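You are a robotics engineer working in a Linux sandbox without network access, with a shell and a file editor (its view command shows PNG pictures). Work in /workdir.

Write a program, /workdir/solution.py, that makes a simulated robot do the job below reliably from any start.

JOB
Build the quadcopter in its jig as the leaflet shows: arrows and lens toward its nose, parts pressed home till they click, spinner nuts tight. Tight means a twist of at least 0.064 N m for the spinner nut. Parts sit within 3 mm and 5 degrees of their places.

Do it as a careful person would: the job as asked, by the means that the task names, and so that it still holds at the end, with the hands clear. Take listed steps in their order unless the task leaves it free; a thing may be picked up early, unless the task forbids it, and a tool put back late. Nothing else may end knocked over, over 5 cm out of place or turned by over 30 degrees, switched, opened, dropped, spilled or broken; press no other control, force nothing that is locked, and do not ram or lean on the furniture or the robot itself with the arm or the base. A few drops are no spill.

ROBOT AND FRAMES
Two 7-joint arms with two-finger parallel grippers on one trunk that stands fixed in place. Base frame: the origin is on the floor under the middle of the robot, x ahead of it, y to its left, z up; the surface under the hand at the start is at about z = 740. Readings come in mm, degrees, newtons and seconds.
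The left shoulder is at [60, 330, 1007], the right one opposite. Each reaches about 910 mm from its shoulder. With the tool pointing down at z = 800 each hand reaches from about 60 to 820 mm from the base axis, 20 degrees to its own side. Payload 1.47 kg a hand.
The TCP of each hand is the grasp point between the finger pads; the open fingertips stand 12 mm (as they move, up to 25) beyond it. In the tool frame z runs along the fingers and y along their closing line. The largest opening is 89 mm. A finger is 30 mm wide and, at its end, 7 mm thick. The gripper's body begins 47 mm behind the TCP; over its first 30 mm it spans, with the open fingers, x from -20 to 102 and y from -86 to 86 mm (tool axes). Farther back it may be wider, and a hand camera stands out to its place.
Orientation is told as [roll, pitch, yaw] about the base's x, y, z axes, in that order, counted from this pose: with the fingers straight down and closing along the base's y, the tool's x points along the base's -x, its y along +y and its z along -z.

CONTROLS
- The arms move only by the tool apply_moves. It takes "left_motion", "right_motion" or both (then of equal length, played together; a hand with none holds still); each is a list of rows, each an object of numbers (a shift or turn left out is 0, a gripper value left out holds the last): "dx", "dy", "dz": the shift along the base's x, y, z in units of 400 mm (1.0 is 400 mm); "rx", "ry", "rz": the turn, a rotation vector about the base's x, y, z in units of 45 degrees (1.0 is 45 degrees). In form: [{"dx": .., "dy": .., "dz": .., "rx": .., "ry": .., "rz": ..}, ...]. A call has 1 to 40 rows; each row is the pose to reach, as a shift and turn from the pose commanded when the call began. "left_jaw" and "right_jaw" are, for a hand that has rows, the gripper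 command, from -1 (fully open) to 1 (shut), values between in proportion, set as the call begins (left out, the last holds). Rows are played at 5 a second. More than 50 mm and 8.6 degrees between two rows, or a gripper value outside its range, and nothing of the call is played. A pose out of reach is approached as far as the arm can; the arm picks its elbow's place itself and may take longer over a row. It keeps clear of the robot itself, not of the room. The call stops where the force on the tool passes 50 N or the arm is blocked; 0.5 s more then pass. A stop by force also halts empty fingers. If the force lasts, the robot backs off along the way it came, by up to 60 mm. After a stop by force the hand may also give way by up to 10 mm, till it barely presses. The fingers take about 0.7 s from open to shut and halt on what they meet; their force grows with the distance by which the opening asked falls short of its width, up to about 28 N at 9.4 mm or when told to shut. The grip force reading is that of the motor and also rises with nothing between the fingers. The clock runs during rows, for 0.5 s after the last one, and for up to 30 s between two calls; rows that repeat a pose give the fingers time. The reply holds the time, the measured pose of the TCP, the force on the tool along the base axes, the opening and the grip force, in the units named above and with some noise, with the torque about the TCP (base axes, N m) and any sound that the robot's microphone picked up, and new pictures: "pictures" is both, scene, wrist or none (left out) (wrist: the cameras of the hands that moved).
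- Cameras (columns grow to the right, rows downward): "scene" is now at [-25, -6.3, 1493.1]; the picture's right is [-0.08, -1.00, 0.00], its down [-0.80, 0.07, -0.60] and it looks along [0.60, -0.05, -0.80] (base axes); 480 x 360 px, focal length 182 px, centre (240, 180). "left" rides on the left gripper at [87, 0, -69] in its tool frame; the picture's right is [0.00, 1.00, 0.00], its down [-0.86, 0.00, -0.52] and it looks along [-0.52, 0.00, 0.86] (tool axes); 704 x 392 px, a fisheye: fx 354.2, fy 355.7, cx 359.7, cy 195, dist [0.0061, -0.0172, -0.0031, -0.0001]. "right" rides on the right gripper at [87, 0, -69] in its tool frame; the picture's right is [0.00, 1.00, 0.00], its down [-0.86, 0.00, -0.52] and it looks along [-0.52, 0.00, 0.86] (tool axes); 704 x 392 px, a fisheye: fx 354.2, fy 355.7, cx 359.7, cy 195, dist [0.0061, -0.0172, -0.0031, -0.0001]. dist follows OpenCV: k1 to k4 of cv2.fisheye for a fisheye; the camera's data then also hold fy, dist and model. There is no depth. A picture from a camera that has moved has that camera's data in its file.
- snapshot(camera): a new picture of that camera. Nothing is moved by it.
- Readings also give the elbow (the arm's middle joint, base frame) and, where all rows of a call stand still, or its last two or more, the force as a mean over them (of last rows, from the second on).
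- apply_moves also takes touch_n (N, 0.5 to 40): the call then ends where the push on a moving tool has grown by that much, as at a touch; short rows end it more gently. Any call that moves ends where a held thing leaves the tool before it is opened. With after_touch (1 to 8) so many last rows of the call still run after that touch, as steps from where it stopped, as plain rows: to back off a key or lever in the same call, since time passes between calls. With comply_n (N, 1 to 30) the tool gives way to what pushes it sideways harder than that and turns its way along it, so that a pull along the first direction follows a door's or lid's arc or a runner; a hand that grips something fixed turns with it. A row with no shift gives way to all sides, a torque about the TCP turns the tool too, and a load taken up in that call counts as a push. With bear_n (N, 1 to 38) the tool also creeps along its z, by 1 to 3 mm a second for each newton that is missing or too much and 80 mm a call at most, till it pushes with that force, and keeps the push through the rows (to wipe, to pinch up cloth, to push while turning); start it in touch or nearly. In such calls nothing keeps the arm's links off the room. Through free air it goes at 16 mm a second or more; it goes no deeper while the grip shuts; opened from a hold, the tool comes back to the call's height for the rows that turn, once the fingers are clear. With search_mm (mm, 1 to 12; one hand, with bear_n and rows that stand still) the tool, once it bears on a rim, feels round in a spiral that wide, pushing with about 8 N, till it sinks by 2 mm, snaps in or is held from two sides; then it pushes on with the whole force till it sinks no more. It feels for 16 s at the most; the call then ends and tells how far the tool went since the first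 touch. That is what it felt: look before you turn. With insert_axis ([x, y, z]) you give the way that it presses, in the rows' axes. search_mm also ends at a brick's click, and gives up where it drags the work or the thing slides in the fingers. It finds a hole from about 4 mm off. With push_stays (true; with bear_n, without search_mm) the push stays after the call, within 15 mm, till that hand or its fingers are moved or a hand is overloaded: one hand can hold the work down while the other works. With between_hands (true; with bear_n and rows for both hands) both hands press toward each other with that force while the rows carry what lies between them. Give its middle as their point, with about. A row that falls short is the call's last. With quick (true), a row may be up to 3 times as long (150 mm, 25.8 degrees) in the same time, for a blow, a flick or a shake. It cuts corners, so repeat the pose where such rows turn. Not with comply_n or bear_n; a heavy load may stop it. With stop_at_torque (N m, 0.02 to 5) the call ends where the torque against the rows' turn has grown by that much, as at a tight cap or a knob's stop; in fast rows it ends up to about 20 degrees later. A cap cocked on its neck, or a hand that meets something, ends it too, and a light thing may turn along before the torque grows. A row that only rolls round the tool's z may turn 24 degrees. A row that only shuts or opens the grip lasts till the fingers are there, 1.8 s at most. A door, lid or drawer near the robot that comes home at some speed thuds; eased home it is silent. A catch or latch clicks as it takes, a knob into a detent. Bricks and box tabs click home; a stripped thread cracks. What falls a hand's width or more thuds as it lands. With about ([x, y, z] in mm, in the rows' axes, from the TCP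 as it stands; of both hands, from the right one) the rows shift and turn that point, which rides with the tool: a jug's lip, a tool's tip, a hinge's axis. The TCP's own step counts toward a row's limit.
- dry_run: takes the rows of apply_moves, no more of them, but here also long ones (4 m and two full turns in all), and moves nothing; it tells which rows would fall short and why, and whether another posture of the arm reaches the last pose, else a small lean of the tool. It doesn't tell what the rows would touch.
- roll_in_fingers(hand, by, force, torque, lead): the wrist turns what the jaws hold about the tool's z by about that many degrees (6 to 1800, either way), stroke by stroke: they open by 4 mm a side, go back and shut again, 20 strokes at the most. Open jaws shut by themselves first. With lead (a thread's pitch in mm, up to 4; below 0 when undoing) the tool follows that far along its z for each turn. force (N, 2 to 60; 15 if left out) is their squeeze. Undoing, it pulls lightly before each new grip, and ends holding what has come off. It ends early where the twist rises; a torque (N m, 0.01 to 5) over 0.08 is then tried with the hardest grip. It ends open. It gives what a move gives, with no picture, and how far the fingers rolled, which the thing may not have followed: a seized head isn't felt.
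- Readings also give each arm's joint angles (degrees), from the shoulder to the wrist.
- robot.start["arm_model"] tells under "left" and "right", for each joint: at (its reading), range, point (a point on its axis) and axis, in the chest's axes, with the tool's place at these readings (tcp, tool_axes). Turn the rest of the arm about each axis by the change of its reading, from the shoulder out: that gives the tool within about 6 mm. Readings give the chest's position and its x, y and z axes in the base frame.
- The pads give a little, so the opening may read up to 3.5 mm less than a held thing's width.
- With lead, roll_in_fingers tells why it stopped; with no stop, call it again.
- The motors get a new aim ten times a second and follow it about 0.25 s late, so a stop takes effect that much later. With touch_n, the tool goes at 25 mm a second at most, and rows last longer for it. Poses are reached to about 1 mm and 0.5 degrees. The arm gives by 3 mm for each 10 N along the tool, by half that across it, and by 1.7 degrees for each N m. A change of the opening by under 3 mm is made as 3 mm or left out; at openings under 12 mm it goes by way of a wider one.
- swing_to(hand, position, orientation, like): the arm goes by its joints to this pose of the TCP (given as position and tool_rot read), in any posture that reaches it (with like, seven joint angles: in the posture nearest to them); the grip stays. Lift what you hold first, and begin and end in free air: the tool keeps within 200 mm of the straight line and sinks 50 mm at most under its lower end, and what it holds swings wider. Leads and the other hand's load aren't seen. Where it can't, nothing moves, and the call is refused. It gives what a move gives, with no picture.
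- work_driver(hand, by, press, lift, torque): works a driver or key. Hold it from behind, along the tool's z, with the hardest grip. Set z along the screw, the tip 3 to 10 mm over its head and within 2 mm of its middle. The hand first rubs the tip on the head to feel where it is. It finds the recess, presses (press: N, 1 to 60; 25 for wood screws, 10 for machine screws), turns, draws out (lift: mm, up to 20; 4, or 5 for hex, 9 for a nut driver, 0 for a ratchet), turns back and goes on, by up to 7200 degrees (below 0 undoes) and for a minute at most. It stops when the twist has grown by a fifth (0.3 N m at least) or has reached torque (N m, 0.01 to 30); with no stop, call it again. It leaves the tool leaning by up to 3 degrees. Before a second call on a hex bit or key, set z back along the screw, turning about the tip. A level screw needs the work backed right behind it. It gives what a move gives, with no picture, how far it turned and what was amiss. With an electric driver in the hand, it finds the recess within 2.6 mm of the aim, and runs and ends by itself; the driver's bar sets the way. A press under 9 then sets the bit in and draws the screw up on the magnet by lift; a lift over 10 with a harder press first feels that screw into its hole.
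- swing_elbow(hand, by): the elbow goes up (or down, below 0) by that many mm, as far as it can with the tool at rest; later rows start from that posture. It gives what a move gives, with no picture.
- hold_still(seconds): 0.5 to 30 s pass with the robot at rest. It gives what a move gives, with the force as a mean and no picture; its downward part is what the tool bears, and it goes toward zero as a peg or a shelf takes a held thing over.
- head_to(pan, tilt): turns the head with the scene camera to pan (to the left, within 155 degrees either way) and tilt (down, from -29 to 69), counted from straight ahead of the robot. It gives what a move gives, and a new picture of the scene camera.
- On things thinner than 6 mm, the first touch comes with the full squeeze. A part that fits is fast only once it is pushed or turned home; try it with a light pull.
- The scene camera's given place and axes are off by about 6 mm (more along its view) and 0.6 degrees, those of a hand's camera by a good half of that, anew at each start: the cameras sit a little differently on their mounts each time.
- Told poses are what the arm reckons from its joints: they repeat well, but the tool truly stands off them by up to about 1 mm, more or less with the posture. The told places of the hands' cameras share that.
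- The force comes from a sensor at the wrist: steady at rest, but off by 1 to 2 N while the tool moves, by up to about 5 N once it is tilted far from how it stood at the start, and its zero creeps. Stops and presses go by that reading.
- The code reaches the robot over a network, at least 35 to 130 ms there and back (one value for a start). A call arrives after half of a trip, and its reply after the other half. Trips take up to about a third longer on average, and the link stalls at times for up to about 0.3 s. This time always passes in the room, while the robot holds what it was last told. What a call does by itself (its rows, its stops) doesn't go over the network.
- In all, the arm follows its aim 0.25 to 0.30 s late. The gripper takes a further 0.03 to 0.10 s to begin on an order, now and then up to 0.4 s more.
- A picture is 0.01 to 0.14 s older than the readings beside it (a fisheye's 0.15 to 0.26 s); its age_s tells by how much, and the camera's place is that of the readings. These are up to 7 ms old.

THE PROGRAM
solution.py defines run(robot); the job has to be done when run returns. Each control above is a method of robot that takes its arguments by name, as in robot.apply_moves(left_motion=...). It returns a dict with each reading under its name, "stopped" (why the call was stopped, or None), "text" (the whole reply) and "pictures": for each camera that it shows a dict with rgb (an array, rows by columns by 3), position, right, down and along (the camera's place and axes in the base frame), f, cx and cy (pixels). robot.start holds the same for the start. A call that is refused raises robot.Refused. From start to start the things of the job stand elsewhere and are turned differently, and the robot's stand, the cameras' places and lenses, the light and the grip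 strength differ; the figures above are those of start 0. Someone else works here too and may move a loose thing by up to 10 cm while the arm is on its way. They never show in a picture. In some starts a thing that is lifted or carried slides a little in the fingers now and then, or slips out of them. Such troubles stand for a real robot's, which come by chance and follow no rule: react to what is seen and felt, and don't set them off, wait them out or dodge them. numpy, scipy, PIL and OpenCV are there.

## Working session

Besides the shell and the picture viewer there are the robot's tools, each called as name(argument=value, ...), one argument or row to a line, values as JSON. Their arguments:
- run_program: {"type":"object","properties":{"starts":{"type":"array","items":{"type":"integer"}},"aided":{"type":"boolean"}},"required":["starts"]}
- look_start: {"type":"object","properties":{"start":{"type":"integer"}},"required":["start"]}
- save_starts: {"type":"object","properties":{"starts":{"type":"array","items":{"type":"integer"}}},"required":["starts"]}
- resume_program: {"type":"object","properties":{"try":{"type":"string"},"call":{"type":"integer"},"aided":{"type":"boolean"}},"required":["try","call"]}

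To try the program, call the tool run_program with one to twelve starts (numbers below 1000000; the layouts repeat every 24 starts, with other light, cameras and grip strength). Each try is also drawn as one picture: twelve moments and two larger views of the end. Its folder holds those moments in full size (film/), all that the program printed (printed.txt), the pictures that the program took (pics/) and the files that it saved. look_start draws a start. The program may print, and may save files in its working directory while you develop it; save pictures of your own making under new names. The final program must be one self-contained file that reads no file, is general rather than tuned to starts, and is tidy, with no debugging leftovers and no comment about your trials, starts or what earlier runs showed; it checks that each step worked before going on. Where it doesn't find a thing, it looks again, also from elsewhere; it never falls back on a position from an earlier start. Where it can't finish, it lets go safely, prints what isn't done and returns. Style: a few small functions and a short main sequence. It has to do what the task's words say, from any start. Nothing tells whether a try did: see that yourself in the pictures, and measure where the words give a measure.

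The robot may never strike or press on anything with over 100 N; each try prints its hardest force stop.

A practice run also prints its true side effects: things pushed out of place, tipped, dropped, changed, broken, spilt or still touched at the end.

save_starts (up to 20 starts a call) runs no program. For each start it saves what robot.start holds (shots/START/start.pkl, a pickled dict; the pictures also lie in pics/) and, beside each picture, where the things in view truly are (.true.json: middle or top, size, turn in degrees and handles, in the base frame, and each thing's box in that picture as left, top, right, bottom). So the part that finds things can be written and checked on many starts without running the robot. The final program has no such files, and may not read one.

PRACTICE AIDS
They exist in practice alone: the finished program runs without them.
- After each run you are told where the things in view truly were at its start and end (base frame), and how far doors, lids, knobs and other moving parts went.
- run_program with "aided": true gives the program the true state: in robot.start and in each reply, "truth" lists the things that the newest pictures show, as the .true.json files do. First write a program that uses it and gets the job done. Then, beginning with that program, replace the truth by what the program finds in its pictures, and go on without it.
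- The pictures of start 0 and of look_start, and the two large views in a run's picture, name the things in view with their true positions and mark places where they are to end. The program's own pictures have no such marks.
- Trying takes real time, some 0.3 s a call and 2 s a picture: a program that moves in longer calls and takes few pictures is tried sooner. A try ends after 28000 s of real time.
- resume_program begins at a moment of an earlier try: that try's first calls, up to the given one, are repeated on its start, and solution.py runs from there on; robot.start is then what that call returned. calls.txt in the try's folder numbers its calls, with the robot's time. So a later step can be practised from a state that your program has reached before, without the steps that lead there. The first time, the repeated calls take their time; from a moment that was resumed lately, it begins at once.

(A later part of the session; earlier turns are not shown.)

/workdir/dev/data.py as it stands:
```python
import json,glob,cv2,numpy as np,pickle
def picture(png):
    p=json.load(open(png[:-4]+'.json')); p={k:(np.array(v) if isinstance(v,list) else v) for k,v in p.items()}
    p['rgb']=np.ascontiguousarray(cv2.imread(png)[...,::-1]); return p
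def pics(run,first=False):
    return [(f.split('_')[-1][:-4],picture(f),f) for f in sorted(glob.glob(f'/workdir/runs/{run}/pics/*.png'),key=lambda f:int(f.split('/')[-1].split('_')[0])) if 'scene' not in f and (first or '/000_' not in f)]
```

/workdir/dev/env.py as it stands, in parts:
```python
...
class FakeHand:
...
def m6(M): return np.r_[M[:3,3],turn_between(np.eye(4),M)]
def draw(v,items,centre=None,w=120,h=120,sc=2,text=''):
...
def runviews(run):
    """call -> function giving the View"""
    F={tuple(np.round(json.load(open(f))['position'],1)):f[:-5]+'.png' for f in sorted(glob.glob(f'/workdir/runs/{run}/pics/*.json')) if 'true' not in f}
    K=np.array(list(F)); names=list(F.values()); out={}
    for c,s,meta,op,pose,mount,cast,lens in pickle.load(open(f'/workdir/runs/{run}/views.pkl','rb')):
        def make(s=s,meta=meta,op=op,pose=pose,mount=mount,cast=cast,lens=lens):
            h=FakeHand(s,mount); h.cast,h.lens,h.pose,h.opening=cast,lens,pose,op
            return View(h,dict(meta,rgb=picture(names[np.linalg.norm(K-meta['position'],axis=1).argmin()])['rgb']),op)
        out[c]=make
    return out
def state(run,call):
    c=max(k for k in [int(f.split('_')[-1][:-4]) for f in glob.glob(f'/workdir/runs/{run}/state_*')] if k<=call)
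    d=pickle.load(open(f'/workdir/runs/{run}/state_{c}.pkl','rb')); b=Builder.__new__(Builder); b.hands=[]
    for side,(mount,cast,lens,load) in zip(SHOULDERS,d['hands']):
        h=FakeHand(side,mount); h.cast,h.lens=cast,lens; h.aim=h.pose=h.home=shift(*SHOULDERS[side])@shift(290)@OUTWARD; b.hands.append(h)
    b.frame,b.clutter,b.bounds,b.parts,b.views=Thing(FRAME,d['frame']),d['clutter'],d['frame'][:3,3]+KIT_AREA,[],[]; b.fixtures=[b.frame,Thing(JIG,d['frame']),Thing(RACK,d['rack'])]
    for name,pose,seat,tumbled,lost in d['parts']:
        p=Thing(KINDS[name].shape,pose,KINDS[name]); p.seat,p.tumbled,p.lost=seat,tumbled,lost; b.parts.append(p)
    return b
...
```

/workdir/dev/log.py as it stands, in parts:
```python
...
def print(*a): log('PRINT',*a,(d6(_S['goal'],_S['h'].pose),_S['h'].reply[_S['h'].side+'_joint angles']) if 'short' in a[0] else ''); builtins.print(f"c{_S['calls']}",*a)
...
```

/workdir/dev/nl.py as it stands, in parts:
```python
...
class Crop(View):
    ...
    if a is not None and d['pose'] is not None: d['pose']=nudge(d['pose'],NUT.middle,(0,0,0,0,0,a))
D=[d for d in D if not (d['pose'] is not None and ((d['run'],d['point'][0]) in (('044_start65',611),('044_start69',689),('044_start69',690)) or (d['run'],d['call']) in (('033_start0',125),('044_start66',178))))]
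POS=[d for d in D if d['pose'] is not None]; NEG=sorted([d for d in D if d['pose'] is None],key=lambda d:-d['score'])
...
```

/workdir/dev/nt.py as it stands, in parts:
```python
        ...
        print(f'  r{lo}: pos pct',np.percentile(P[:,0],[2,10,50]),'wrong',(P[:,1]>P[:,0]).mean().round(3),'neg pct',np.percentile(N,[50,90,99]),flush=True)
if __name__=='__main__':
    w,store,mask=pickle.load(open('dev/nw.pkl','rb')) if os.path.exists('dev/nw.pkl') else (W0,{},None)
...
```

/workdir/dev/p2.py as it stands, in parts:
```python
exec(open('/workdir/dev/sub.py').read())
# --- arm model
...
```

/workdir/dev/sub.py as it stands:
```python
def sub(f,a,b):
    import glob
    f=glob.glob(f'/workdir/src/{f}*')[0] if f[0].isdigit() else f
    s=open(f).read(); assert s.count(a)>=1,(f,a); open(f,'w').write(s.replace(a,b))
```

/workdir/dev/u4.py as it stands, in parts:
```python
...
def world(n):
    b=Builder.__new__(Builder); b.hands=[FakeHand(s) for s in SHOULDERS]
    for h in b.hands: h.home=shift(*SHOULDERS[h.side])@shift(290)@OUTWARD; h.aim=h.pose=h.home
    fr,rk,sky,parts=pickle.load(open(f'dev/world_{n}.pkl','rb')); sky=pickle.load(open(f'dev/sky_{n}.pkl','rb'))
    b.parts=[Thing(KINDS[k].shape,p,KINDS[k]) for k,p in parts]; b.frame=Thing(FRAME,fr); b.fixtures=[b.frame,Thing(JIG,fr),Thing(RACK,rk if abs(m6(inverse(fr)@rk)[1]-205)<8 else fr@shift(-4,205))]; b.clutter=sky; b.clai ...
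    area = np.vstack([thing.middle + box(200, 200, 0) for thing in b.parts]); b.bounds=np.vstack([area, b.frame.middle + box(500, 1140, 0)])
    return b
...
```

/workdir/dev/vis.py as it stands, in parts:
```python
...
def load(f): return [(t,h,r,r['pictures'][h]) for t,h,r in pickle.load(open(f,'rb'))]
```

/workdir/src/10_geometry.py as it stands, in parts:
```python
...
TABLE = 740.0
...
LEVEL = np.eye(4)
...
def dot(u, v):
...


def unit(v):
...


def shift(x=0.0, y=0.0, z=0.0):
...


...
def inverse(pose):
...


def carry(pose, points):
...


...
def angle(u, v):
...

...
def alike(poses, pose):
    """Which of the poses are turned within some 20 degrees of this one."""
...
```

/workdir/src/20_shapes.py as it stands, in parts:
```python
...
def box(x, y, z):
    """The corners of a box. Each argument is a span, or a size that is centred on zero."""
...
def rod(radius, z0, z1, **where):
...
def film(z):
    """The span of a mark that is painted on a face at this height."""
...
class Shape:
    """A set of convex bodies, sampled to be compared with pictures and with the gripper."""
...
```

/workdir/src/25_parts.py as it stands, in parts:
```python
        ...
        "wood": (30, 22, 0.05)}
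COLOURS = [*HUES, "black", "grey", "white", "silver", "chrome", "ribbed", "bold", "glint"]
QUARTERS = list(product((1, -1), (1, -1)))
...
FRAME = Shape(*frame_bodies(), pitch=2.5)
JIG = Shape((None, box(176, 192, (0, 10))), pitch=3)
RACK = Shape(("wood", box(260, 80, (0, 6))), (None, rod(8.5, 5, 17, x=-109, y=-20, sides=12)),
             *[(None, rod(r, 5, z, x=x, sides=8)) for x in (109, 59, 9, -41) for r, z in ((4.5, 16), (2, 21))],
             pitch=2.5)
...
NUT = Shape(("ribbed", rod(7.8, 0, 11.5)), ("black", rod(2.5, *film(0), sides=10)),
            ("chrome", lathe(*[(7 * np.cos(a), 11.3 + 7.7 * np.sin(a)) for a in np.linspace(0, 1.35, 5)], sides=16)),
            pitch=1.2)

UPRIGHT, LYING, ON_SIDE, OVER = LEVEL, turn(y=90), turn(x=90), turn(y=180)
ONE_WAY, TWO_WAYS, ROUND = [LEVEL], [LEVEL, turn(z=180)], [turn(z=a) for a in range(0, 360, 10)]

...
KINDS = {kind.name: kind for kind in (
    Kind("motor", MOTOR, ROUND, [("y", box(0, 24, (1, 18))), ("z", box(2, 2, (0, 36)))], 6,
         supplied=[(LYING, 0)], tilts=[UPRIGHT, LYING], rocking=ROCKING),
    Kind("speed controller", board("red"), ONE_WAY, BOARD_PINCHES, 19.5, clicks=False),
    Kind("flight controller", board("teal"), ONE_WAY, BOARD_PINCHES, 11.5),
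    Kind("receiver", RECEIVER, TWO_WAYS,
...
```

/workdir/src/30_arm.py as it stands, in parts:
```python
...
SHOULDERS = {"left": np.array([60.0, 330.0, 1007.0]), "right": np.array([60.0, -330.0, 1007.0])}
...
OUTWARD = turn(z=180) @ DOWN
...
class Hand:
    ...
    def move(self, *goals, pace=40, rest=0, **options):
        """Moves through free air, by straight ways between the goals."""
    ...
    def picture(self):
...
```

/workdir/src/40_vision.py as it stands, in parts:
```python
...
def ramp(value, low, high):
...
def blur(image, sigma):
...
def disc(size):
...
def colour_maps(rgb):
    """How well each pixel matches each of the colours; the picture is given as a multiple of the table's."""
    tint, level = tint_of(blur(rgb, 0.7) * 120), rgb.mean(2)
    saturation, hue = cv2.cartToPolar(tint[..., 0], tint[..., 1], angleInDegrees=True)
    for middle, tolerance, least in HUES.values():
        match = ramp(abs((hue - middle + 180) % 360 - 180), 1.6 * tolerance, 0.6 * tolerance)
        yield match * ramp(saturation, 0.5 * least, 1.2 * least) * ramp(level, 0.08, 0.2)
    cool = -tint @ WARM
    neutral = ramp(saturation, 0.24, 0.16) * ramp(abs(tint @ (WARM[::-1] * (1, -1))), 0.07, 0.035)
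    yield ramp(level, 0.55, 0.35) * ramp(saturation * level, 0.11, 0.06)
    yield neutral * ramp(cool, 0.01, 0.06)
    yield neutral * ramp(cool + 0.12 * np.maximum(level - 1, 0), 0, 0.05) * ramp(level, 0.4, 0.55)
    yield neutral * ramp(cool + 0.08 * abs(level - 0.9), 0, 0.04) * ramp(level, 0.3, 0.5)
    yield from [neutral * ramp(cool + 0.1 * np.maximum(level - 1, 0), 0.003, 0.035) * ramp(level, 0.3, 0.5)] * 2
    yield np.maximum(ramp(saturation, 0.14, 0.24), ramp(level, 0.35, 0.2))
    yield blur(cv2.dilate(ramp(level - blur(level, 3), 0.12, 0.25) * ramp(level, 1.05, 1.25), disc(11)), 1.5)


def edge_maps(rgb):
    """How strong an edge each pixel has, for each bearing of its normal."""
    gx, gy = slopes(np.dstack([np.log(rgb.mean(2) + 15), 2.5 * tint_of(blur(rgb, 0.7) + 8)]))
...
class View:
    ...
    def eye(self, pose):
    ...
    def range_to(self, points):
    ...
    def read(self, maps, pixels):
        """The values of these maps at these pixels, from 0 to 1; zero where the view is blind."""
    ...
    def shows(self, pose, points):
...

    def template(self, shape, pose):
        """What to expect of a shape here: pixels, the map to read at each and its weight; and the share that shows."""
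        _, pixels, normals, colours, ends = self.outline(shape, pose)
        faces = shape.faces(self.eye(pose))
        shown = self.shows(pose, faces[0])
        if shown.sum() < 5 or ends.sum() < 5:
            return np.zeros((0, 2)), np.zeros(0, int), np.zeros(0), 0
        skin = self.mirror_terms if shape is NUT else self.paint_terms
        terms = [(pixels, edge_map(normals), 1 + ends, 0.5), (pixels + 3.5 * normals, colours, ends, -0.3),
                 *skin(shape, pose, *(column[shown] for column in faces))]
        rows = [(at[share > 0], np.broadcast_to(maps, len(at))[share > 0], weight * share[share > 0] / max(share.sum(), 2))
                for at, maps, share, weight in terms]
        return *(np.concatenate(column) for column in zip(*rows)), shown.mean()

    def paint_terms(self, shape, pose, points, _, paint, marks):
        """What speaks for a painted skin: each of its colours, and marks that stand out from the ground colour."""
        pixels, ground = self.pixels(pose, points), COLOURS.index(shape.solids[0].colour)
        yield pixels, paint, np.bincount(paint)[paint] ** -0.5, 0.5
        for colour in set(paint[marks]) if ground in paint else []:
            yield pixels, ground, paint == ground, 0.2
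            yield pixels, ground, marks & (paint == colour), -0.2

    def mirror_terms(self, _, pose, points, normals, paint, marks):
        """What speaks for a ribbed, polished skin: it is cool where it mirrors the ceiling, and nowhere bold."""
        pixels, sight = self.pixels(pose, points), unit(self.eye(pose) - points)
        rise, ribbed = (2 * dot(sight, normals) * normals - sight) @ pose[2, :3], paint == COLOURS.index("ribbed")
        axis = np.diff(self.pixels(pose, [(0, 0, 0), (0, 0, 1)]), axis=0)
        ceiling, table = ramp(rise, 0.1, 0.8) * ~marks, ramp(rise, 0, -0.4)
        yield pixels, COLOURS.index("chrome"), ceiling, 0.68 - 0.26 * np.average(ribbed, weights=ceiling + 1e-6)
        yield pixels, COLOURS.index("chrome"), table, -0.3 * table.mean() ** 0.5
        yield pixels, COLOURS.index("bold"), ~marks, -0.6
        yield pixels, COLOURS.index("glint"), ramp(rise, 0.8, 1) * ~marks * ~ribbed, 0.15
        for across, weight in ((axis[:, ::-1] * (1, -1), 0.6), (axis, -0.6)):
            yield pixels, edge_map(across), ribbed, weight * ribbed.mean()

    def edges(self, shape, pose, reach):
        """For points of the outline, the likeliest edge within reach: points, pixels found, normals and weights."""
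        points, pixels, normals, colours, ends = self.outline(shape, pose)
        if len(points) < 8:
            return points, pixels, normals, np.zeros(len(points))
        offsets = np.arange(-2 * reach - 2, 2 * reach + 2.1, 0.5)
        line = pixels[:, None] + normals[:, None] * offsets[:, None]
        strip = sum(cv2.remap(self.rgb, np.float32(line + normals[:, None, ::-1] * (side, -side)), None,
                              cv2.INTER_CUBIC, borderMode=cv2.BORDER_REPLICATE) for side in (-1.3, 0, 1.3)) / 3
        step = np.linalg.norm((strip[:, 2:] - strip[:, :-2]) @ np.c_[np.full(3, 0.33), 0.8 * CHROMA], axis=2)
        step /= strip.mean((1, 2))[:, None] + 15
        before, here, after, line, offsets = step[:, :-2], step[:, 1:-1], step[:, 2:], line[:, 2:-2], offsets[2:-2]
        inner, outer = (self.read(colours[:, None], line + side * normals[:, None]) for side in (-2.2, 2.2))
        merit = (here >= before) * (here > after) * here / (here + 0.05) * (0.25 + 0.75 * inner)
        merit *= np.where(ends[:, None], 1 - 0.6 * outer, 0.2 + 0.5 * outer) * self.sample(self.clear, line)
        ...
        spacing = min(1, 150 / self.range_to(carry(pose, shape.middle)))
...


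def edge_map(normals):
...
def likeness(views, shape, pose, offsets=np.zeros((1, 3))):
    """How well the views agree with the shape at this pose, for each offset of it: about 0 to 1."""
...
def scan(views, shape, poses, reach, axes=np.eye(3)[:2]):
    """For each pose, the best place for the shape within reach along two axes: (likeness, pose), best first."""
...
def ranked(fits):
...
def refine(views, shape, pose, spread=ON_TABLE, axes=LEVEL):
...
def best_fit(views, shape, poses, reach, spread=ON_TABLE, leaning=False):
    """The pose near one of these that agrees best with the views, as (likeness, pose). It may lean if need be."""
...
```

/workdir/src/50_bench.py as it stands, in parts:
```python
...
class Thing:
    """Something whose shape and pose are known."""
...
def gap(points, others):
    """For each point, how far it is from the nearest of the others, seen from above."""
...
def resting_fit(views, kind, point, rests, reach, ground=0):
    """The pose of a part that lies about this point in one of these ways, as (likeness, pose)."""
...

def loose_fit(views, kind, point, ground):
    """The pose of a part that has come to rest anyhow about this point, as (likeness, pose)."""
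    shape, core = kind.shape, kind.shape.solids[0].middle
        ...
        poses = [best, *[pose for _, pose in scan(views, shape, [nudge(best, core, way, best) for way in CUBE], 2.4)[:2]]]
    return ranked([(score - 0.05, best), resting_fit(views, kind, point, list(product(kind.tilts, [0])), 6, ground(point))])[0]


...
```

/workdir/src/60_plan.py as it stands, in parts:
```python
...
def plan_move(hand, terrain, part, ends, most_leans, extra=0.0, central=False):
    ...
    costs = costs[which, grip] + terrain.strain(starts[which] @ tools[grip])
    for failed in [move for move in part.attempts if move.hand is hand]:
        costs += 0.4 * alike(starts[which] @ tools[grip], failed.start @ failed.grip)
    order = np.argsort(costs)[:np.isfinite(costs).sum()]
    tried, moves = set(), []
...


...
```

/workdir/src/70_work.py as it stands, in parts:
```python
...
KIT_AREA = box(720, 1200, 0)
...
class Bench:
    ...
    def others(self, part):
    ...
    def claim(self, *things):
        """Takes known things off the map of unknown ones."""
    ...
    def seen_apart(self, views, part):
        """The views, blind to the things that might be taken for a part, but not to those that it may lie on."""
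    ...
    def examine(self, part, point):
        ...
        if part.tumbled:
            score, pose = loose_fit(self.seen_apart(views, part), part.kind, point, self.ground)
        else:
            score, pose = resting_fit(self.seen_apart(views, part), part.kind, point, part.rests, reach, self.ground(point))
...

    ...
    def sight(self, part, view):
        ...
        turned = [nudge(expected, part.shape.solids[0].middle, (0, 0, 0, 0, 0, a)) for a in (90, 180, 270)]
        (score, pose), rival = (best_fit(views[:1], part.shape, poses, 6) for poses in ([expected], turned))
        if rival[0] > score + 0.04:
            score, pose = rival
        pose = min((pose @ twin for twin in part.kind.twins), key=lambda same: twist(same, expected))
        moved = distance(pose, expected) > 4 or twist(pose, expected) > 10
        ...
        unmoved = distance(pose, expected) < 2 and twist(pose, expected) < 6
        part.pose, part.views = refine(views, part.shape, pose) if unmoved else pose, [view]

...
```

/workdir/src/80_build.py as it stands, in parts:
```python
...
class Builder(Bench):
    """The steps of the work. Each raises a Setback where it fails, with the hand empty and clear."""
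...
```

```bash
cd /workdir; python - <<'E'
exec(open('dev/sub.py').read())
s=open('src/40_vision.py').read()
a=s.index("    def template(self"); b=s.index("    def edges(self")
s=s[:a]+'''    def template(self, shape, pose):
        """What to expect of a shape here: pixels, the map to read at each and its weight; and the share that shows."""
        outline, faces = self.outline(shape, pose)[1:], shape.faces(self.eye(pose))
        shown = self.shows(pose, faces[0])
        if shown.sum() < 5 or outline[-1].sum() < 5:
            return np.zeros((0, 2)), np.zeros(0, int), np.zeros(0), 0
        terms = (self.mirror_terms if shape is NUT else self.paint_terms)(shape, pose, outline, [rows[shown] for rows in faces])
        rows = [(at[weights != 0], np.broadcast_to(maps, len(at))[weights != 0], weights[weights != 0]) for at, maps, weights in terms]
        return *(np.concatenate(column) for column in zip(*rows)), shown.mean()

    def paint_terms(self, shape, pose, outline, faces):
        """What speaks for a painted thing: its edges, each of its colours, and marks that stand out from the ground colour."""
        (rim, outward, colours, ends), (points, _, paint, marks) = outline, faces
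        skin, ground = self.pixels(pose, points), COLOURS.index(shape.solids[0].colour)
        evenly = lambda shares: shares / max(shares.sum(), 2)
        yield rim, edge_map(outward), 0.5 * evenly(1 + ends)
        yield rim + 3.5 * outward, colours, -0.3 * evenly(ends)
        yield skin, paint, 0.5 * evenly(np.bincount(paint)[paint] ** -0.5)
        for colour in set(paint[marks]) if ground in paint else []:
            yield skin, ground, 0.2 * evenly(paint == ground) - 0.2 * evenly(marks & (paint == colour))

    def mirror_terms(self, _, pose, outline, faces):
        """What speaks for a polished nut, whose looks depend on whether a spot mirrors the ceiling or the table."""
        (rim, outward, _, ends), (points, normals, paint, hole) = outline, faces
        skin, sight = self.pixels(pose, points), unit(self.eye(pose) - points)
        rise, seen = (2 * dot(sight, normals) * normals - sight) @ pose[2, :3], dot(sight, normals)[:, 0]
        dome, flat, lit = paint == COLOURS.index("chrome"), normals[:, 2] < -0.5, ramp(rise, 0.1, 0.8)
        step = outward * self.picture["f"] / self.range_to(pose[:3, 3])
        zones = {name: (rim + far * step, which / ends.sum())
                 for name, far, which in (("rim", 0, ends), ("seam", 0, ~ends), ("near", 2, ends), ("far", 6, ends))}
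        for name, which in (("ribs", ~dome & ~flat), ("lit ribs", ~dome * ~flat * lit), ("dome", dome), ("lit dome", dome * lit),
                            ("base", flat & ~hole), ("hole", hole), ("underside", ~hole * ramp(rise, 0, -0.4))):
            zones[name] = skin, seen * which / np.sqrt(seen.sum() * (seen @ which) + 1e-6)
        axis = np.diff(self.pixels(pose, [(0, 0, 0), (0, 0, 1)]), axis=0)
        edges = {"edge": edge_map(outward), "lengthwise": edge_map(axis[:, ::-1] * (1, -1))}
        for name, (pixels, shares) in zones.items():
            for look, weight in NUT_LOOKS[name].items():
                yield pixels, edges[look] if look in edges else COLOURS.index(look), weight * shares

'''+s[b:]
open('src/40_vision.py','w').write(s)
sub('40','''    yield blur(cv2.dilate(ramp(level - blur(level, 3), 0.12, 0.25) * ramp(level, 1.05, 1.25), disc(11)), 1.5)
''','''    yield blur(cv2.dilate(ramp(level - blur(level, 3), 0.12, 0.25) * ramp(level, 1.05, 1.25), disc(11)), 1.5)
    yield ramp(level, 0.9, 0.6)
    yield ramp(abs(level - blur(level, 1.5)) / (level + 1e-3), 0.02, 0.1)
    yield np.ones_like(level)
''')
sub('25','"bold", "glint"]','"bold", "glint", "dim", "streak", "any"]')
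sub('25','''
UPRIGHT, LYING''','''# For each zone on and round a nut, how much each look there speaks for it.
NUT_LOOKS = {"rim": dict(edge=1, lengthwise=-0.37), "seam": dict(edge=1, lengthwise=-0.5),
             "near": dict(chrome=-0.7, lengthwise=-0.3), "far": dict(streak=-0.55, bold=-0.27),
             "ribs": dict(lengthwise=0.75), "lit ribs": dict(chrome=0.3, dim=-0.45, bold=-0.3),
             "dome": dict(streak=-0.35), "lit dome": dict(chrome=0.55, glint=0.2, dim=-0.35, bold=-0.3),
             "base": dict(any=0.2, dim=-0.3), "hole": dict(any=-0.8, dim=0.7, streak=1.1),
             "underside": dict(dim=0.3, streak=-0.45)}

UPRIGHT, LYING''')
E
cat > dev/n5.py <<'E'
exec(open('/workdir/dev/nl.py').read())
rng=np.random.default_rng(0); out=[]
for k in rng.choice(len(POS),260,replace=False):
    d=POS[k]; v=Crop(d); z0=carry(d['pose'],NUT.corners)[:,2].min()-TABLE; core=carry(d['pose'],NUT.solids[0].middle)
    s,p=resting_fit([v],KINDS['nut'],core+[*rng.uniform(-3,3,2),0],[(t,z0) for t in KINDS['nut'].tilts],6)
    out.append((v.range_to(core),z0,s,angle(p[:3,2],d['pose'][:3,2]),np.linalg.norm(carry(p,NUT.solids[0].middle)-core),likeness([v],NUT,scan([v],NUT,[p],1.2)[0][1])[0]))
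o=np.array(out)
for name,m in (('close',(o[:,0]<260)&(o[:,1]<20)),('far',(o[:,0]>=260)&(o[:,1]<20)),('shaft',o[:,1]>20)):
    print(name,m.sum(),'score',np.percentile(o[m,2],[0,2,10,50]),'scan',np.percentile(o[m,5],[0,2,10,50]),'ang',np.percentile(o[m,3],[50,90,98,100]),'dist',np.percentile(o[m,4],[50,90,98]))
N=[resting_fit([Crop(d)],KINDS['nut'],d['point'],[(t,0) for t in KINDS['nut'].tilts],6)[0] for d in NEG[:600:4]]; print(np.percentile(N,[50,90,99]))
E
time python dev/n5.py
```

```text
close 171 score [0.45 0.54 0.67 0.78] scan [0.45 0.57 0.67 0.81] ang [  1.53   5.24  16.08 176.12] dist [1.17 2.15 3.54]
far 82 score [0.35 0.42 0.53 0.64] scan [0.41 0.48 0.57 0.67] ang [  3.1   10.46  58.83 177.44] dist [1.31 4.01 6.39]
shaft 7 score [0.39 0.42 0.5  0.59] scan [0.39 0.42 0.5  0.59] ang [0. 0. 0. 0.] dist [1.2  2.01 2.13]
[0.04 0.25 0.42]
real	1m1.272s
user	0m59.673s
sys	0m1.544s
```

```bash
cd /workdir; dev/l 044_start61 645 760 170 | head -50; echo; dev/l 044_start61 296 320 230; echo; dev/l 044_start69 245 262 230
```

```text
c646] press ((20,), np.float64(-0.9)) {} False (19, np.float64(19.1)) [676.7 -57.6 814.2] F[-0.7 0.1 2.2] w12.9
c649] offset 0.2 0.75 [680.9 -53.8 791.3] truth[680 -54 792] yaw-138.0 tilt0
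c649] move set_down pink propeller@[682.7 -195.2 750.2] tilt0 right lean 0>0 w13 cost1.6 end [390 80 740.2] tilt0 tip [0 0 1]
c652] sight [-0.2 0.4 0 0 0 0 ] 0.81 pink propeller@[682.5 -194.8 750.2] tilt0 truth[683 -195 750] yaw-88.0 tilt0
c657] feel True [682.8 -194.2 780.8] F[-0.8 -0.3 0.2] w22.8
c659] PRINT Trying the pink propeller again: the fingers did not get hold of it 
c664] examine True pink propeller@[683 -195.1 750.2] tilt0 0.78 truth[683 -195 750] yaw-88.0 tilt0
c664] move set_down pink propeller@[683 -195.1 750.2] tilt0 right lean 0>0 w13 cost1.6 end [390 80 740.2] tilt0 tip [0 0 1]
c667] sight [-0.5 -0.8 0 0 0 -0.1] 0.75 pink propeller@[682.5 -195.9 750.2] tilt0 truth[683 -195 750] yaw-88.0 tilt0
c672] feel True [683.5 -196.2 780.5] F[-0.4 -0.5 0.5] w22.8
c674] PRINT Trying the pink propeller again: the fingers did not get hold of it 
c679] examine True pink propeller@[683.1 -195.2 750.2] tilt0 0.79 truth[683 -195 750] yaw-88.0 tilt0
c679] move set_down pink propeller@[683.1 -195.2 750.2] tilt0 right lean 0>0 w13 cost2.0 end [390 80 740.2] tilt0 tip [0 0 1]
c682] sight [-0.3 0.2 0 0 0 0.1] 0.81 pink propeller@[682.8 -195 750.2] tilt0 truth[683 -195 750] yaw-88.0 tilt0
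c684] feel True [683 -194.7 780.9] F[-1.2 -0.4 0.4] w23.1
c686] PRINT Trying the pink propeller again: the fingers did not get hold of it 
c691] examine True pink propeller@[682.9 -195.3 750.2] tilt0 0.78 truth[683 -195 750] yaw-88.0 tilt0
c691] move set_down pink propeller@[682.9 -195.3 750.2] tilt0 right lean 0>0 w13 cost2.0 end [390 80 740.2] tilt0 tip [0 0 1]
c694] sight [-0.4 -0.6 0 0 0 0 ] 0.75 pink propeller@[682.5 -195.9 750.2] tilt0 truth[683 -195 750] yaw-88.0 tilt0
c696] feel True [683.7 -195.8 780.3] F[-0.7 -0.9 0.1] w22.8
c698] PRINT Trying the pink propeller again: the fingers did not get hold of it 
c703] examine True pink propeller@[683.1 -195.2 750.2] tilt0 0.78 truth[683 -195 750] yaw-88.0 tilt0
c703] move set_down pink propeller@[683.1 -195.2 750.2] tilt0 right lean 0>0 w13 cost2.4 end [390 80 740.2] tilt0 tip [0 0 1]
c706] sight [-0.4 0.4 0 0 0 0.1] 0.81 pink propeller@[682.8 -194.7 750.2] tilt0 truth[683 -195 750] yaw-88.0 tilt0
c709] feel True [684 -194.7 780 ] F[0.2 -0.3 -0.3] w22.8
c711] PRINT Trying the pink propeller again: the fingers did not get hold of it 
c716] examine True pink propeller@[682.9 -195.2 750.2] tilt0 0.79 truth[683 -195 750] yaw-88.0 tilt0
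c716] move set_down pink propeller@[682.9 -195.2 750.2] tilt0 right lean 0>0 w13 cost2.4 end [390 80 740.2] tilt0 tip [0 0 1]
c719] sight [-0.5 -0.7 0 0 0 -0.1] 0.75 pink propeller@[682.4 -195.8 750.2] tilt0 truth[683 -195 750] yaw-88.0 tilt0
c724] feel True [683.4 -196 780.7] F[-0.7 0 0.5] w23.1
c726] PRINT Trying the pink propeller again: the fingers did not get hold of it 
c731] examine True pink propeller@[682.9 -195.2 750.2] tilt0 0.78 truth[683 -195 750] yaw-88.0 tilt0
c731] move set_down pink propeller@[682.9 -195.2 750.2] tilt0 right lean 20>20 w13 cost2.5 end [390 80 740.2] tilt0 tip [-11 0 5.9]
c734] sight [-0.6 -0.9 0 0 0 -0.1] 0.76 pink propeller@[682.3 -196.2 750.2] tilt0 truth[683 -195 750] yaw-88.0 tilt0
c739] feel False [683.1 -194.3 776.4] F[1.5 -0.9 1.2] w22.5
c747] feel True [388.3 81.5 770.1] F[0 0.5 -0.3] w12.9
c750] set True pink propeller@[389.5 79.7 744.2] tilt0 0.80 rival 0.80 truth[389 81 744] yaw-40.0 tilt0
c750] move fit pink propeller@[389.5 79.7 744.2] tilt0 left lean 0>0 w13 cost1.4 end [681 94.2 787.3] tilt0 tip [5 0 1]
c756] sight [-0.2 0.7 0 0 0 -0.3] 0.80 pink propeller@[389.3 80.4 744.2] tilt0 truth[389 81 744] yaw-40.0 tilt0

c296] feel False [603.5 19.2 798.1] F[-0.5 0.8 2.8] w39.9
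c298] press ((20,), np.float64(-0.2)) {} False (20, np.float64(18.9)) [603.1 19.8 797.6] F[3.2 -1.1 1.8] w39.9
c301] offset 1.0 0.63 [614.9 20.3 774.3] truth[614 21 775] yaw-90.0 tilt0
c301] move fit flight controller@[396.2 218.9 744.2] tilt0 left lean 10>10 w40 cost2.6 end [614.9 20.3 778.3] tilt0 tip [-0.2 0 3 ]
c306] sight [0 1.3 0 0 0 0.7] 0.88 flight controller@[396.2 220.2 744.2] tilt0 truth[395 219 744] yaw127.0 tilt0
c310] PRINT Trying the flight controller again: the left arm falls short of its aim (array([-0.5, 1.1, -1 , 0 , 0 , -0.2]), [17.3, 2.1, -3.8, 145.9, 12.6, 39.1, 40.6])
c315] examine True flight controller@[396.4 219.2 744.2] tilt0 0.85 truth[395 219 744] yaw127.0 tilt0
c315] move fit flight controller@[396.4 219.2 744.2] tilt0 left lean 10>10 w40 cost3.0 end [614.9 20.3 778.3] tilt0 tip [-0.2 0 3 ]
c318] PRINT Trying the flight controller again: it does not lie where it was expected 

c247] in hand [-0.2 0.1 0 0 -0.7 0 ] 0.64 rival 0.54 [548.6 193.9 805.2] truth[549 195 805] yaw97.0 tilt0
c255] feel True [390.7 -60.4 773.1] F[0.2 0.7 0.4] w23.5
c258] set True motor@[390.7 -60.7 758 ] tilt0 0.81 rival 0.81 truth[391 -60 758] yaw130.0 tilt0
c258] PRINT Trying the motor again: the left arm falls short of its aim (array([-158 , -253.9, 12.5, 0.6, 0.3, 32.4]), [49.7, 18.9, 0.1, 118.1, -0.2, 42.9, 12.4])
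c258] move fit motor@[390.7 -60.7 758 ] tilt0 left lean 0>0 w24 cost0.6 end [549 194.1 768.5] tilt0 tip [0 0 7.5]
```

```bash
cd /workdir; dev/l 044_start66 258 275 200;  echo; dev/l 044_start66 398 440 200; echo; dev/l 044_start66 975 1100 200 | grep -v wring
```

```text
c262] feel False [804.4 -271.3 775 ] F[0.3 -1.6 0.5] w33.7
c266] feel True [805.2 -270.8 774.9] F[0.5 -1 1.1] w24.1
c268] PRINT Trying the motor again: no clear way was found for the right hand 

c401] feel True [667.1 68.5 805.4] F[0.3 -0.3 0.9] w18.0
c403] press ([12], np.float64(0.1)) {'search_mm': 4} False (12, np.float64(3.2)) [666.6 68.5 805.3] F[1.1 -0.3 0.9] w18.0
c405] press ([12], np.float64(0.1)) {'search_mm': 4} False (12, np.float64(7.8)) [666.3 68.8 805.4] F[1.2 -0.5 1.3] w18.0
c412] feel True [796.3 295.9 776.2] F[0.3 -0.7 0.6] w18.0
c415] set True receiver@[792.8 297 749 ] tilt0 0.80 rival 0.75 truth[793 297 749] yaw81.0 tilt0
c415] PRINT Trying the receiver again: it did not go into its seat 
c415] move fit receiver@[792.8 297 749 ] tilt0 left lean 10>10 w18 cost2.4 end [665.1 69.6 767.3] tilt0 tip [-8.2 0 8.4]
c418] sight [0 0.2 0 0 0 -0.5] 0.79 receiver@[792.8 297.2 749 ] tilt0 truth[793 297 749] yaw81.0 tilt0
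c423] feel False [797.3 296.8 773.3] F[0.3 -0.5 0.4] w26.9
c430] in hand [0.2 -0.5 0 0 0.4 0.1] 0.65 rival 0.40 [665.1 70.4 793.3] truth[665 71 793] yaw90.0 tilt1
c435] feel True [668.3 69.5 802.3] F[0.6 -0.4 0.4] w18.0
c437] heard snap
c438] press ((16, 20, 24), np.float64(-0.2)) {} True (20, np.float64(19.7)) [667.5 69.6 801.4] F[3.2 -1.2 1.5] w18.0
c440] move fit camera@[665 246.6 750.4] tilt0 left lean 0>0 w19 cost1.5 end [565.1 69.9 767.3] tilt0 tip [5 0 6.5]

c975] feel True [413.1 14.6 775.6] F[0.1 -0.1 -0.5] w15.6
c978] set True nut@[409.5 -2.9 749.3] tilt0 0.78 rival 0.79 truth[410 3 750] yaw83.0 tilt180
c978] move fit nut@[409.5 -2.9 749.3] tilt0 left lean 0>0 w16 cost0.7 end [681.4 143.5 798.8] tilt0 tip [0 0 1]
c984] sight [-4.1 8.2 0 0 0 4.7] 0.74 nut@[405.4 5.3 749.3] tilt0 truth[410 3 750] yaw83.0 tilt180
c984] PRINT Trying the nut again: it has shifted 
c984] move fit nut@[405.4 5.3 749.3] tilt0 left lean 5>5 w16 cost0.8 end [681.4 143.5 798.8] tilt0 tip [0.3 0 2 ]
c987] sight [1.6 1.5 0 0 0 -4.6] 0.71 nut@[407.1 6.8 749.3] tilt0 truth[410 3 750] yaw83.0 tilt180
c989] feel False [407.7 5.4 767.2] F[0.1 0.1 -0.2] w25.8
c1001] feel True [682.8 145.5 828.8] F[1 1 0.4] w15.6
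c1002] STOP left it sank and bears again, or is held from two sides; the comm [687.6 145.4 818.8] [0.8 0.8 1 ] 15.3
c1003] press ([12], np.float64(-0.4)) {'search_mm': 4} False (12, np.float64(1.0)) [687.7 145.4 818.8] F[-0.1 -0.1 1 ] w15.3
c1011] feel True [406.1 4.7 767.3] F[0.1 0 -0.2] w15.3
c1014] set True nut@[405.8 6 749.3] tilt0 0.62 rival 0.61 truth[409 2 750] yaw89.0 tilt180
c1014] PRINT Trying the nut again: it is not to be seen in its seat 
c1014] move fit nut@[405.8 6 749.3] tilt0 left lean 5>5 w16 cost0.8 end [681.4 143.5 798.8] tilt0 tip [0.3 0 2 ]
c1017] sight [2 1 0 0 0 -4.7] 0.81 nut@[407.8 7 749.3] tilt0 truth[409 2 750] yaw89.0 tilt180
c1022] feel False [408.5 5.7 766.9] F[0.3 -0.1 -0.2] w25.2
c1034] feel False [682.9 144.2 827 ] F[1.9 0 2.7] w15.3
c1047] STOP left the held thing left the tool; the commanded pose is now the [680.2 142.6 828.3] [0.3 0 0.9] 0.0
c1047] PRINT Trying the nut again: the left arm was stopped: stopped in row 9 (left hand): the held thing left the tool; the commanded pose is now the measured one 
c1057] examine True nut@[719.1 163.2 747.8] tilt90 0.78 truth[719 163 748] yaw-51.0 tilt90
c1057] move set_down nut@[719.1 163.2 747.8] tilt90 left lean 0>0 w16 cost2.7 end [489 234.3 747.8] tilt90 tip [4 0 17]
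c1062] sight [10.9 8.9 0 0 0 179 ] 0.70 nut@[716 159.9 747.8] tilt90 truth[719 163 748] yaw-51.0 tilt90
c1062] PRINT Trying the nut again: it has shifted 
c1062] move set_down nut@[716 159.9 747.8] tilt90 left lean 10>0 w16 cost1.9 end [489 234.3 747.8] tilt90 tip [3 0 -2]
c1067] sight [-10.8 -8.1 0 0 0 179.9] 0.91 nut@[719.3 163.9 747.8] tilt90 truth[719 163 748] yaw-51.0 tilt90
c1067] PRINT Trying the nut again: it has shifted 
c1067] move set_down nut@[719.3 163.9 747.8] tilt90 left lean 0>0 w16 cost3.2 end [489 234.3 747.8] tilt90 tip [4 0 17]
c1072] sight [-0.3 -0.4 0 0 0 -0.9] 0.65 nut@[719.1 163.4 747.8] tilt90 truth[719 163 748] yaw-51.0 tilt90
c1077] feel False [725.3 168.3 769.6] F[-0.1 -0.4 -0.4] w25.5
c1086] feel True [491.7 251.4 768.8] F[0.1 -0.5 0.3] w15.6
c1089] set True nut@[486.7 244.1 747.8] tilt90 0.66 rival 0.75 truth[487 244 748] yaw-9.0 tilt90
c1089] move set_down nut@[486.7 244.1 747.8] tilt90 left lean 10>66 w16 cost3.6 end [469.8 238.6 741.9] tilt14 tip [-3.9 0 16.5]
c1093] sight [0.2 0.4 0 0 0 1.3] 0.92 nut@[486.7 244.5 747.8] tilt90 truth[487 244 748] yaw-9.0 tilt90
c1098] feel False [487.7 256.5 768.3] F[0.1 -0.5 0 ] w25.5
```

```bash
cd /workdir; grep -h "rack" runs/04[1-4]*/log.txt | sed 's/.*rack//' | cut -c1-45 | awk 'NR%2==0' | tr '\n' ' ' | sed 's/  */ /g'; sed -n 306,311p runs/044_start61/calls.txt | cut -c1-250; cat > dev/n6.py <<'E'
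exec(open('/workdir/dev/env.py').read())
b=state('044_start61',660); R=runviews('044_start61'); ims=[]
for c in (652,664):
    v=R[c](); S=Shape(*[('wood',s.corners) for s in RACK.solids],pitch=2.5); ims.append(draw(v,[(S,b.fixtures[2].pose)],(670,-190,750),340,240,2,str(c)))
R=runviews('044_start66')
for c in (978,984,987,1014):
    v=R[c](); p=np.array([410,3,750.]); r=[resting_fit([v],KINDS['nut'],p,[(t,0)],8) for t in KINDS['nut'].tilts]; print(c,[round(s,2) for s,_ in r])
    ims.append(draw(v,[(NUT,r[2][1])],p,85,60,4,str(c)))
cv2.imwrite('v/a.png',np.vstack([np.hstack(ims[:2]),np.hstack(ims[2:])]))
E
rm -f v/a.png; python dev/n6.py
```

```text
 [ -4.1 205.2 0.6 -0. -0. -0.2] [array [ -4.3 204.7 -0.1 0. 0. 0.1] [array [ -3. 204.6 1.1 0. -0. 0.2] [array [ -2.3 205.2 0.8 0. 0. 0.3] [array [ -2.1 204.9 0.9 0. 0. 0. ] [array [ -3.9 204.4 -0.4 0. -0. 0. ] [array [ -3.9 204.6 -0.8 0. 0. 0.1] [array [ -3.7 204.7 0.2 0. 0. 0.1] [array [ -3.5 205.1 0.3 -0. 0. -0.1] [array [ -4. 205.1 0.8 0. 0. 0.1] [array [ -4.7 205.2 0.3 -0. 0. 0. ] [array [ -2.2 205.6 0.7 0. -0. 0.1] [array [ -3.8 204.6 -1.2 -0. 0. -0. ] [array [ -4.2 205.5 -0.9 0. -0. 0. ] [array [ -4.4 205. 0.7 0. 0. 0. ] [array [ -3.9 204.3 0.9 -0. 0. -0.2] [array [ -4.1 204.6 -0.4 -0. 0. -0. ] [array [ -3.7 204.7 0.3 -0. 0. -0. ] [array 306 636.5 s apply_moves
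307 637.5 s apply_moves
308 638.6 s apply_moves
309 640.3 s swing_to
310 641.9 s apply_moves
311 643.0 s apply_moves
978 [0.67, 0.48, 0.84]
984 [0.62, 0.39, 0.9]
987 [0.72, 0.43, 0.78]
1014 [0.65, 0.5, 0.87]
```

View /workdir/v/a.png

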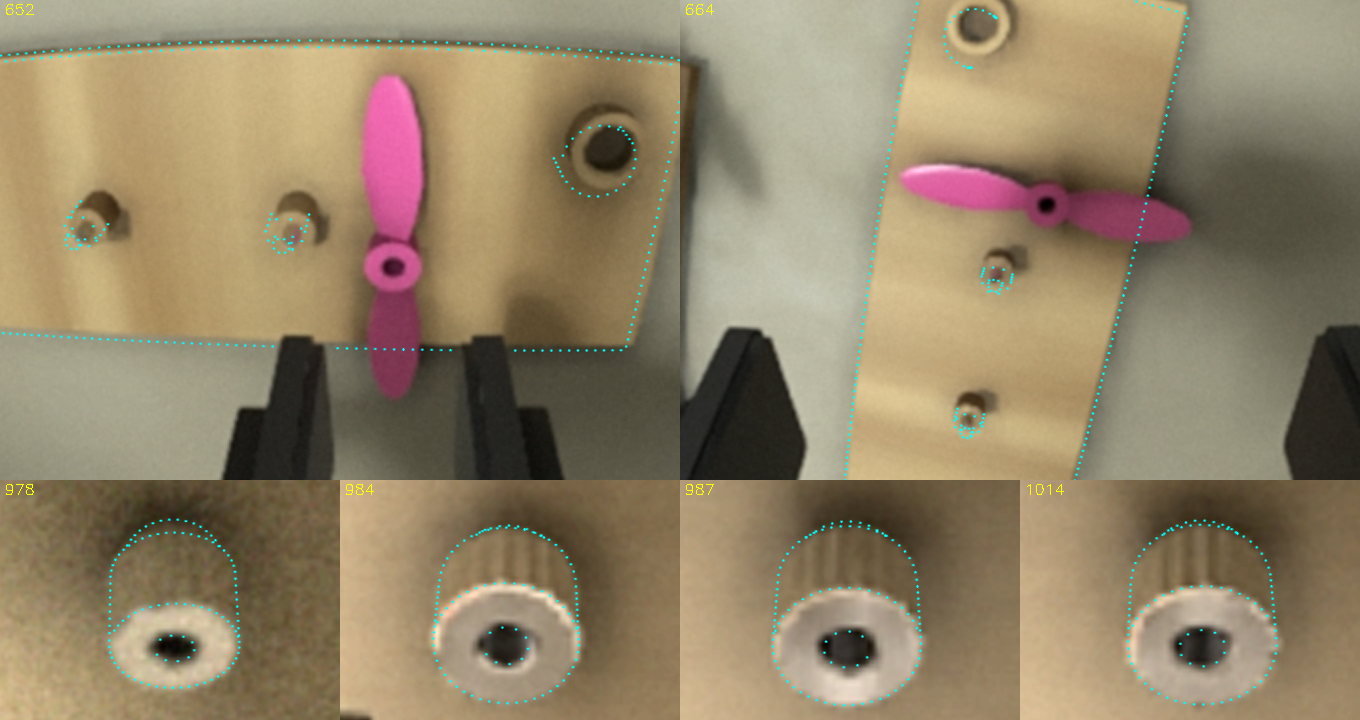

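```bash
cd /workdir; cat > dev/n7.py <<'E'
exec(open('/workdir/dev/env.py').read())
PEG=Shape(*[('wood',rod(4.5,6,16,x=x)) for x in (109,59,9,-41)],*[('wood',rod(2,16,21,x=x,sides=12)) for x in (109,59,9,-41)],pitch=1)
CUP=Shape(('wood',rod(8.5,6,17,x=-109,y=-20)),('black',rod(5.3,*film(17),x=-109,y=-20)),pitch=1)
PL=Shape(('wood',box(260,80,(0,6))),pitch=2)
def es(v,S,pose,offs):
    _,px,nm,_,_=v.outline(S,pose); 
    if len(px)<25: return None
    mid=carry(pose,S.middle); return np.array([v.read(edge_map(nm),px+v.pixels(LEVEL,mid+pose[:3,:3]@o)-v.pixels(LEVEL,mid)).mean() for o in offs])
offs=np.array([(a,b,0) for a in np.arange(-5,5.1,.5) for b in np.arange(-4,4.1,.5)])
for run in ['044_start60','044_start61','044_start66','044_start67','044_start70','042_start40','044_start65']:
    b=state(run,10**6); rk=b.fixtures[2].pose; L=pickle.load(open(f'runs/{run}/views.pkl','rb')); R=runviews(run)
    cs=[c for c,s,m,*_ in L if np.linalg.norm(m['position']-rk[:3,3])<260 and c>600][-14:]; out=[]
    for S in (PEG,CUP):
        E=[e for e in (es(R[c](),S,rk,offs) for c in cs) if e is not None]; out.append((len(E),offs[np.mean(E,0).argmax()][:2]) if E else None)
    V=[R[c]() for c in cs]; p=refine(V,PL,rk)
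    print(run,m6(inverse(b.frame.pose)@rk)[:3],out,'plate',m6(inverse(rk)@p)[[0,1,5]])
E
python dev/n7.py
```

```text
044_start60 [ -4.7  205.2    0.27] [(4, array([-1.,  0.])), (4, array([-1. ,  0.5]))] plate [2.18 0.56 0.09]
044_start61 [ -2.25 205.56   0.72] [(9, array([-2. , -0.5])), (5, array([-3.5,  0.5]))] plate [ 0.92  0.01 -0.14]
044_start66 [ -4.43 205.01   0.72] [(6, array([-1.,  1.])), (2, array([-2.,  4.]))] plate [ 1.99  1.45 -0.09]
044_start67 [ -3.9  204.26   0.87] [(9, array([-1.,  1.])), (3, array([0., 1.]))] plate [ 2.2  -0.04  0.41]
044_start70 [ -3.72 204.68   0.35] [(5, array([-0.5,  0.5])), (3, array([-1. ,  1.5]))] plate [-0.19  0.52  0.3 ]
042_start40 [ -3.87 204.61  -0.75] [(8, array([0., 1.])), (3, array([-2.,  3.]))] plate [ 2.66  1.03 -0.02]
044_start65 [ -4.21 205.51  -0.85] [(11, array([0., 0.])), (5, array([-1.,  0.]))] plate [ 4.12  0.22 -0.06]
```

```bash
cd /workdir; python - <<'E'
exec(open('dev/sub.py').read())
sub('25','for r, z in ((4.5, 16), (2, 21))','for r, z in ((5.6, 16), (3, 21))')
sub('60','''    for failed in [move for move in part.attempts if move.hand is hand]:
        costs += 0.4 * alike(starts[which] @ tools[grip], failed.start @ failed.grip)
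''','''    failed = [move.start @ move.grip @ swap for move in part.attempts for swap in TWO_WAYS if move.hand is hand]
    costs += 0.3 * sum(alike(starts[which] @ tools[grip], tool) for tool in failed) ** 2
''')
sub('70','''        (score, pose), rival = (best_fit(views[:1], part.shape, poses, 6) for poses in ([expected], turned))
        if rival[0] > score + 0.04:
            score, pose = rival
''','''        fits = [best_fit(views[:1], part.shape, poses, 6) for poses in ([expected], turned)]
        backing = [score + np.mean([scan([one], part.shape, [pose], 2.4)[0][0] for one in views]) for score, pose in fits]
        score, pose = fits[int(backing[1] > backing[0] + 0.08)]
''')
sub('70','''refine(views, part.shape, pose) if unmoved else pose, [view]''','''refine(views[:3], part.shape, pose) if unmoved else pose, [view, *part.views[:2]]''')
sub('70','''            score, pose = loose_fit(self.seen_apart(views, part), part.kind, point, self.ground)
''','''            props = np.vstack([thing.points for thing in self.fixtures + self.others(part)])
            score, pose = loose_fit(self.seen_apart(views, part), part.kind, point, self.ground, props)
''')
sub('50','''def loose_fit(views, kind, point, ground):
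    """The pose of a part that has come to rest anyhow about this point, as (likeness, pose)."""''','''def loose_fit(views, kind, point, ground, props):
    """The pose of a part that has come to rest anyhow about this point, as (likeness, pose). It may lean on the props."""''')
sub('50','''    return ranked([(score - 0.05, best), resting''','''    corners = carry(best, shape.corners)
    doubt = 0.05 if gap(corners, props).min() < 5 else 0.12 + 0.03 * abs(corners[:, 2].min() - TABLE)
    return ranked([(score - doubt, best), resting''')
E
cat > dev/mc.py <<'E'
exec(open('/workdir/dev/env.py').read())
def first_state(run): return state(run,min(int(f.split('_')[-1][:-4]) for f in glob.glob(f'/workdir/runs/{run}/state_*')))
def worlds():
    W={}
    for f in sorted(glob.glob('/workdir/runs/04[2-9]_*/state_*')+glob.glob('/workdir/runs/0[5-9]*/state_*')): r=f.split('/')[3]; W[int(r.split('start')[1])%24]=r
    return W
def oldworld(n):
    b=Builder.__new__(Builder); b.hands=[FakeHand(s) for s in SHOULDERS]
    for h in b.hands: h.home=shift(*SHOULDERS[h.side])@shift(290)@OUTWARD; h.aim=h.pose=h.home
    fr,rk,sky,parts=pickle.load(open(f'dev/world_{n}.pkl','rb')); sky=pickle.load(open(f'dev/sky_{n}.pkl','rb'))
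    b.parts=[Thing(KINDS[k].shape,p,KINDS[k]) for k,p in parts]; b.frame=Thing(FRAME,fr); b.fixtures=[b.frame,Thing(JIG,fr),Thing(RACK,fr@shift(-4,205))]; b.clutter=sky; b.claim(*b.fixtures,*b.parts); b.bounds=b.frame.middle+KIT_AREA
    return b
def world(n): W=worlds(); return first_state(W[n]) if n in W else oldworld(n)
if __name__=='__main__':
    im=np.full((1000,1300,3),255,'u1'); rows=[]
    for n in list(range(12))+[k for k in worlds() if k>11]:
        b=world(n); f=b.frame.pose[:3,3]; tall=b.clutter[(b.clutter[:,2]>TABLE+40)&(b.clutter[:,0]>f[0]+150)&(b.clutter[:,0]<f[0]+260)&(abs(b.clutter[:,1]-f[1])<400)]
        print(n,f[:2].round(),'leaflet y',np.percentile(tall[:,1]-f[1],[1,99]).round(),'reach',sorted(round(min(np.linalg.norm((p.middle-s)[:2]) for s in SHOULDERS.values())) for p in b.parts)[-3:],'near leaflet',[(p.kind.name,round(gap(p.points,tall).min())) for p in b.parts if gap(p.points,tall).min()<50])
        for p in b.parts: q=p.middle-f; cv2.putText(im,p.kind.name[0],(int(650-q[1]),int(500-q[0])),0,0.5,(0,0,0),1)
    cv2.imwrite('v/a.png',im[150:850,200:1250])
E
rm -f v/a.png; python dev/mc.py
```

```text
0 [615. -31.] leaflet y [-221.  397.] reach [754, 773, 831] near leaflet [('flight controller', 44), ('motor', 48)]
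1 [665. -30.] leaflet y [-252.  396.] reach [713, 727, 728] near leaflet []
2 [665. -81.] leaflet y [-147.  394.] reach [753, 766, 829] near leaflet []
3 [615. 120.] leaflet y [-318.  396.] reach [666, 696, 751] near leaflet []
4 [616. -79.] leaflet y [-179.  394.] reach [678, 716, 812] near leaflet [('speed controller', 45)]
5 [616. -79.] leaflet y [-255.  397.] reach [729, 737, 853] near leaflet [('speed controller', 47)]
6 [615.  70.] leaflet y [-250.  398.] reach [752, 753, 764] near leaflet [('motor', 34), ('camera', 44)]
7 [665. 121.] leaflet y [-217.  395.] reach [721, 754, 797] near leaflet [('puck', 43)]
8 [666.  20.] leaflet y [-272.  394.] reach [774, 777, 783] near leaflet []
9 [615.  21.] leaflet y [-189.  399.] reach [724, 737, 769] near leaflet [('flight controller', 40)]
10 [615.  21.] leaflet y [-281.  399.] reach [721, 727, 761] near leaflet []
11 [615.  21.] leaflet y [-201.  398.] reach [709, 726, 838] near leaflet [('receiver', 31)]
13 [615.  20.] leaflet y [-242.  400.] reach [710, 729, 730] near leaflet [('motor', 30), ('speed controller', 37), ('antenna', 48)]
15 [615. -79.] leaflet y [-297.  397.] reach [707, 787, 814] near leaflet [('flight controller', 37), ('antenna', 23), ('nut', 47)]
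16 [614.  71.] leaflet y [-203.  397.] reach [761, 775, 779] near leaflet [('receiver', 46), ('nut', 32)]
19 [615. -80.] leaflet y [-250.  398.] reach [734, 760, 776] near leaflet [('motor', 29), ('nut', 47)]
21 [615. 120.] leaflet y [-168.  396.] reach [717, 739, 832] near leaflet [('receiver', 41), ('nut', 49)]
12 [615. 121.] leaflet y [-247.  395.] reach [708, 738, 739] near leaflet [('nut', 40)]
17 [665. -29.] leaflet y [-228.  395.] reach [786, 812, 860] near leaflet [('flight controller', 40), ('battery', 38)]
18 [615.  70.] leaflet y [-244.  398.] reach [752, 754, 819] near leaflet [('receiver', 39), ('puck', 49), ('nut', 25)]
22 [615.  71.] leaflet y [-245.  397.] reach [717, 741, 754] near leaflet [('puck', 39), ('nut', 47)]
```

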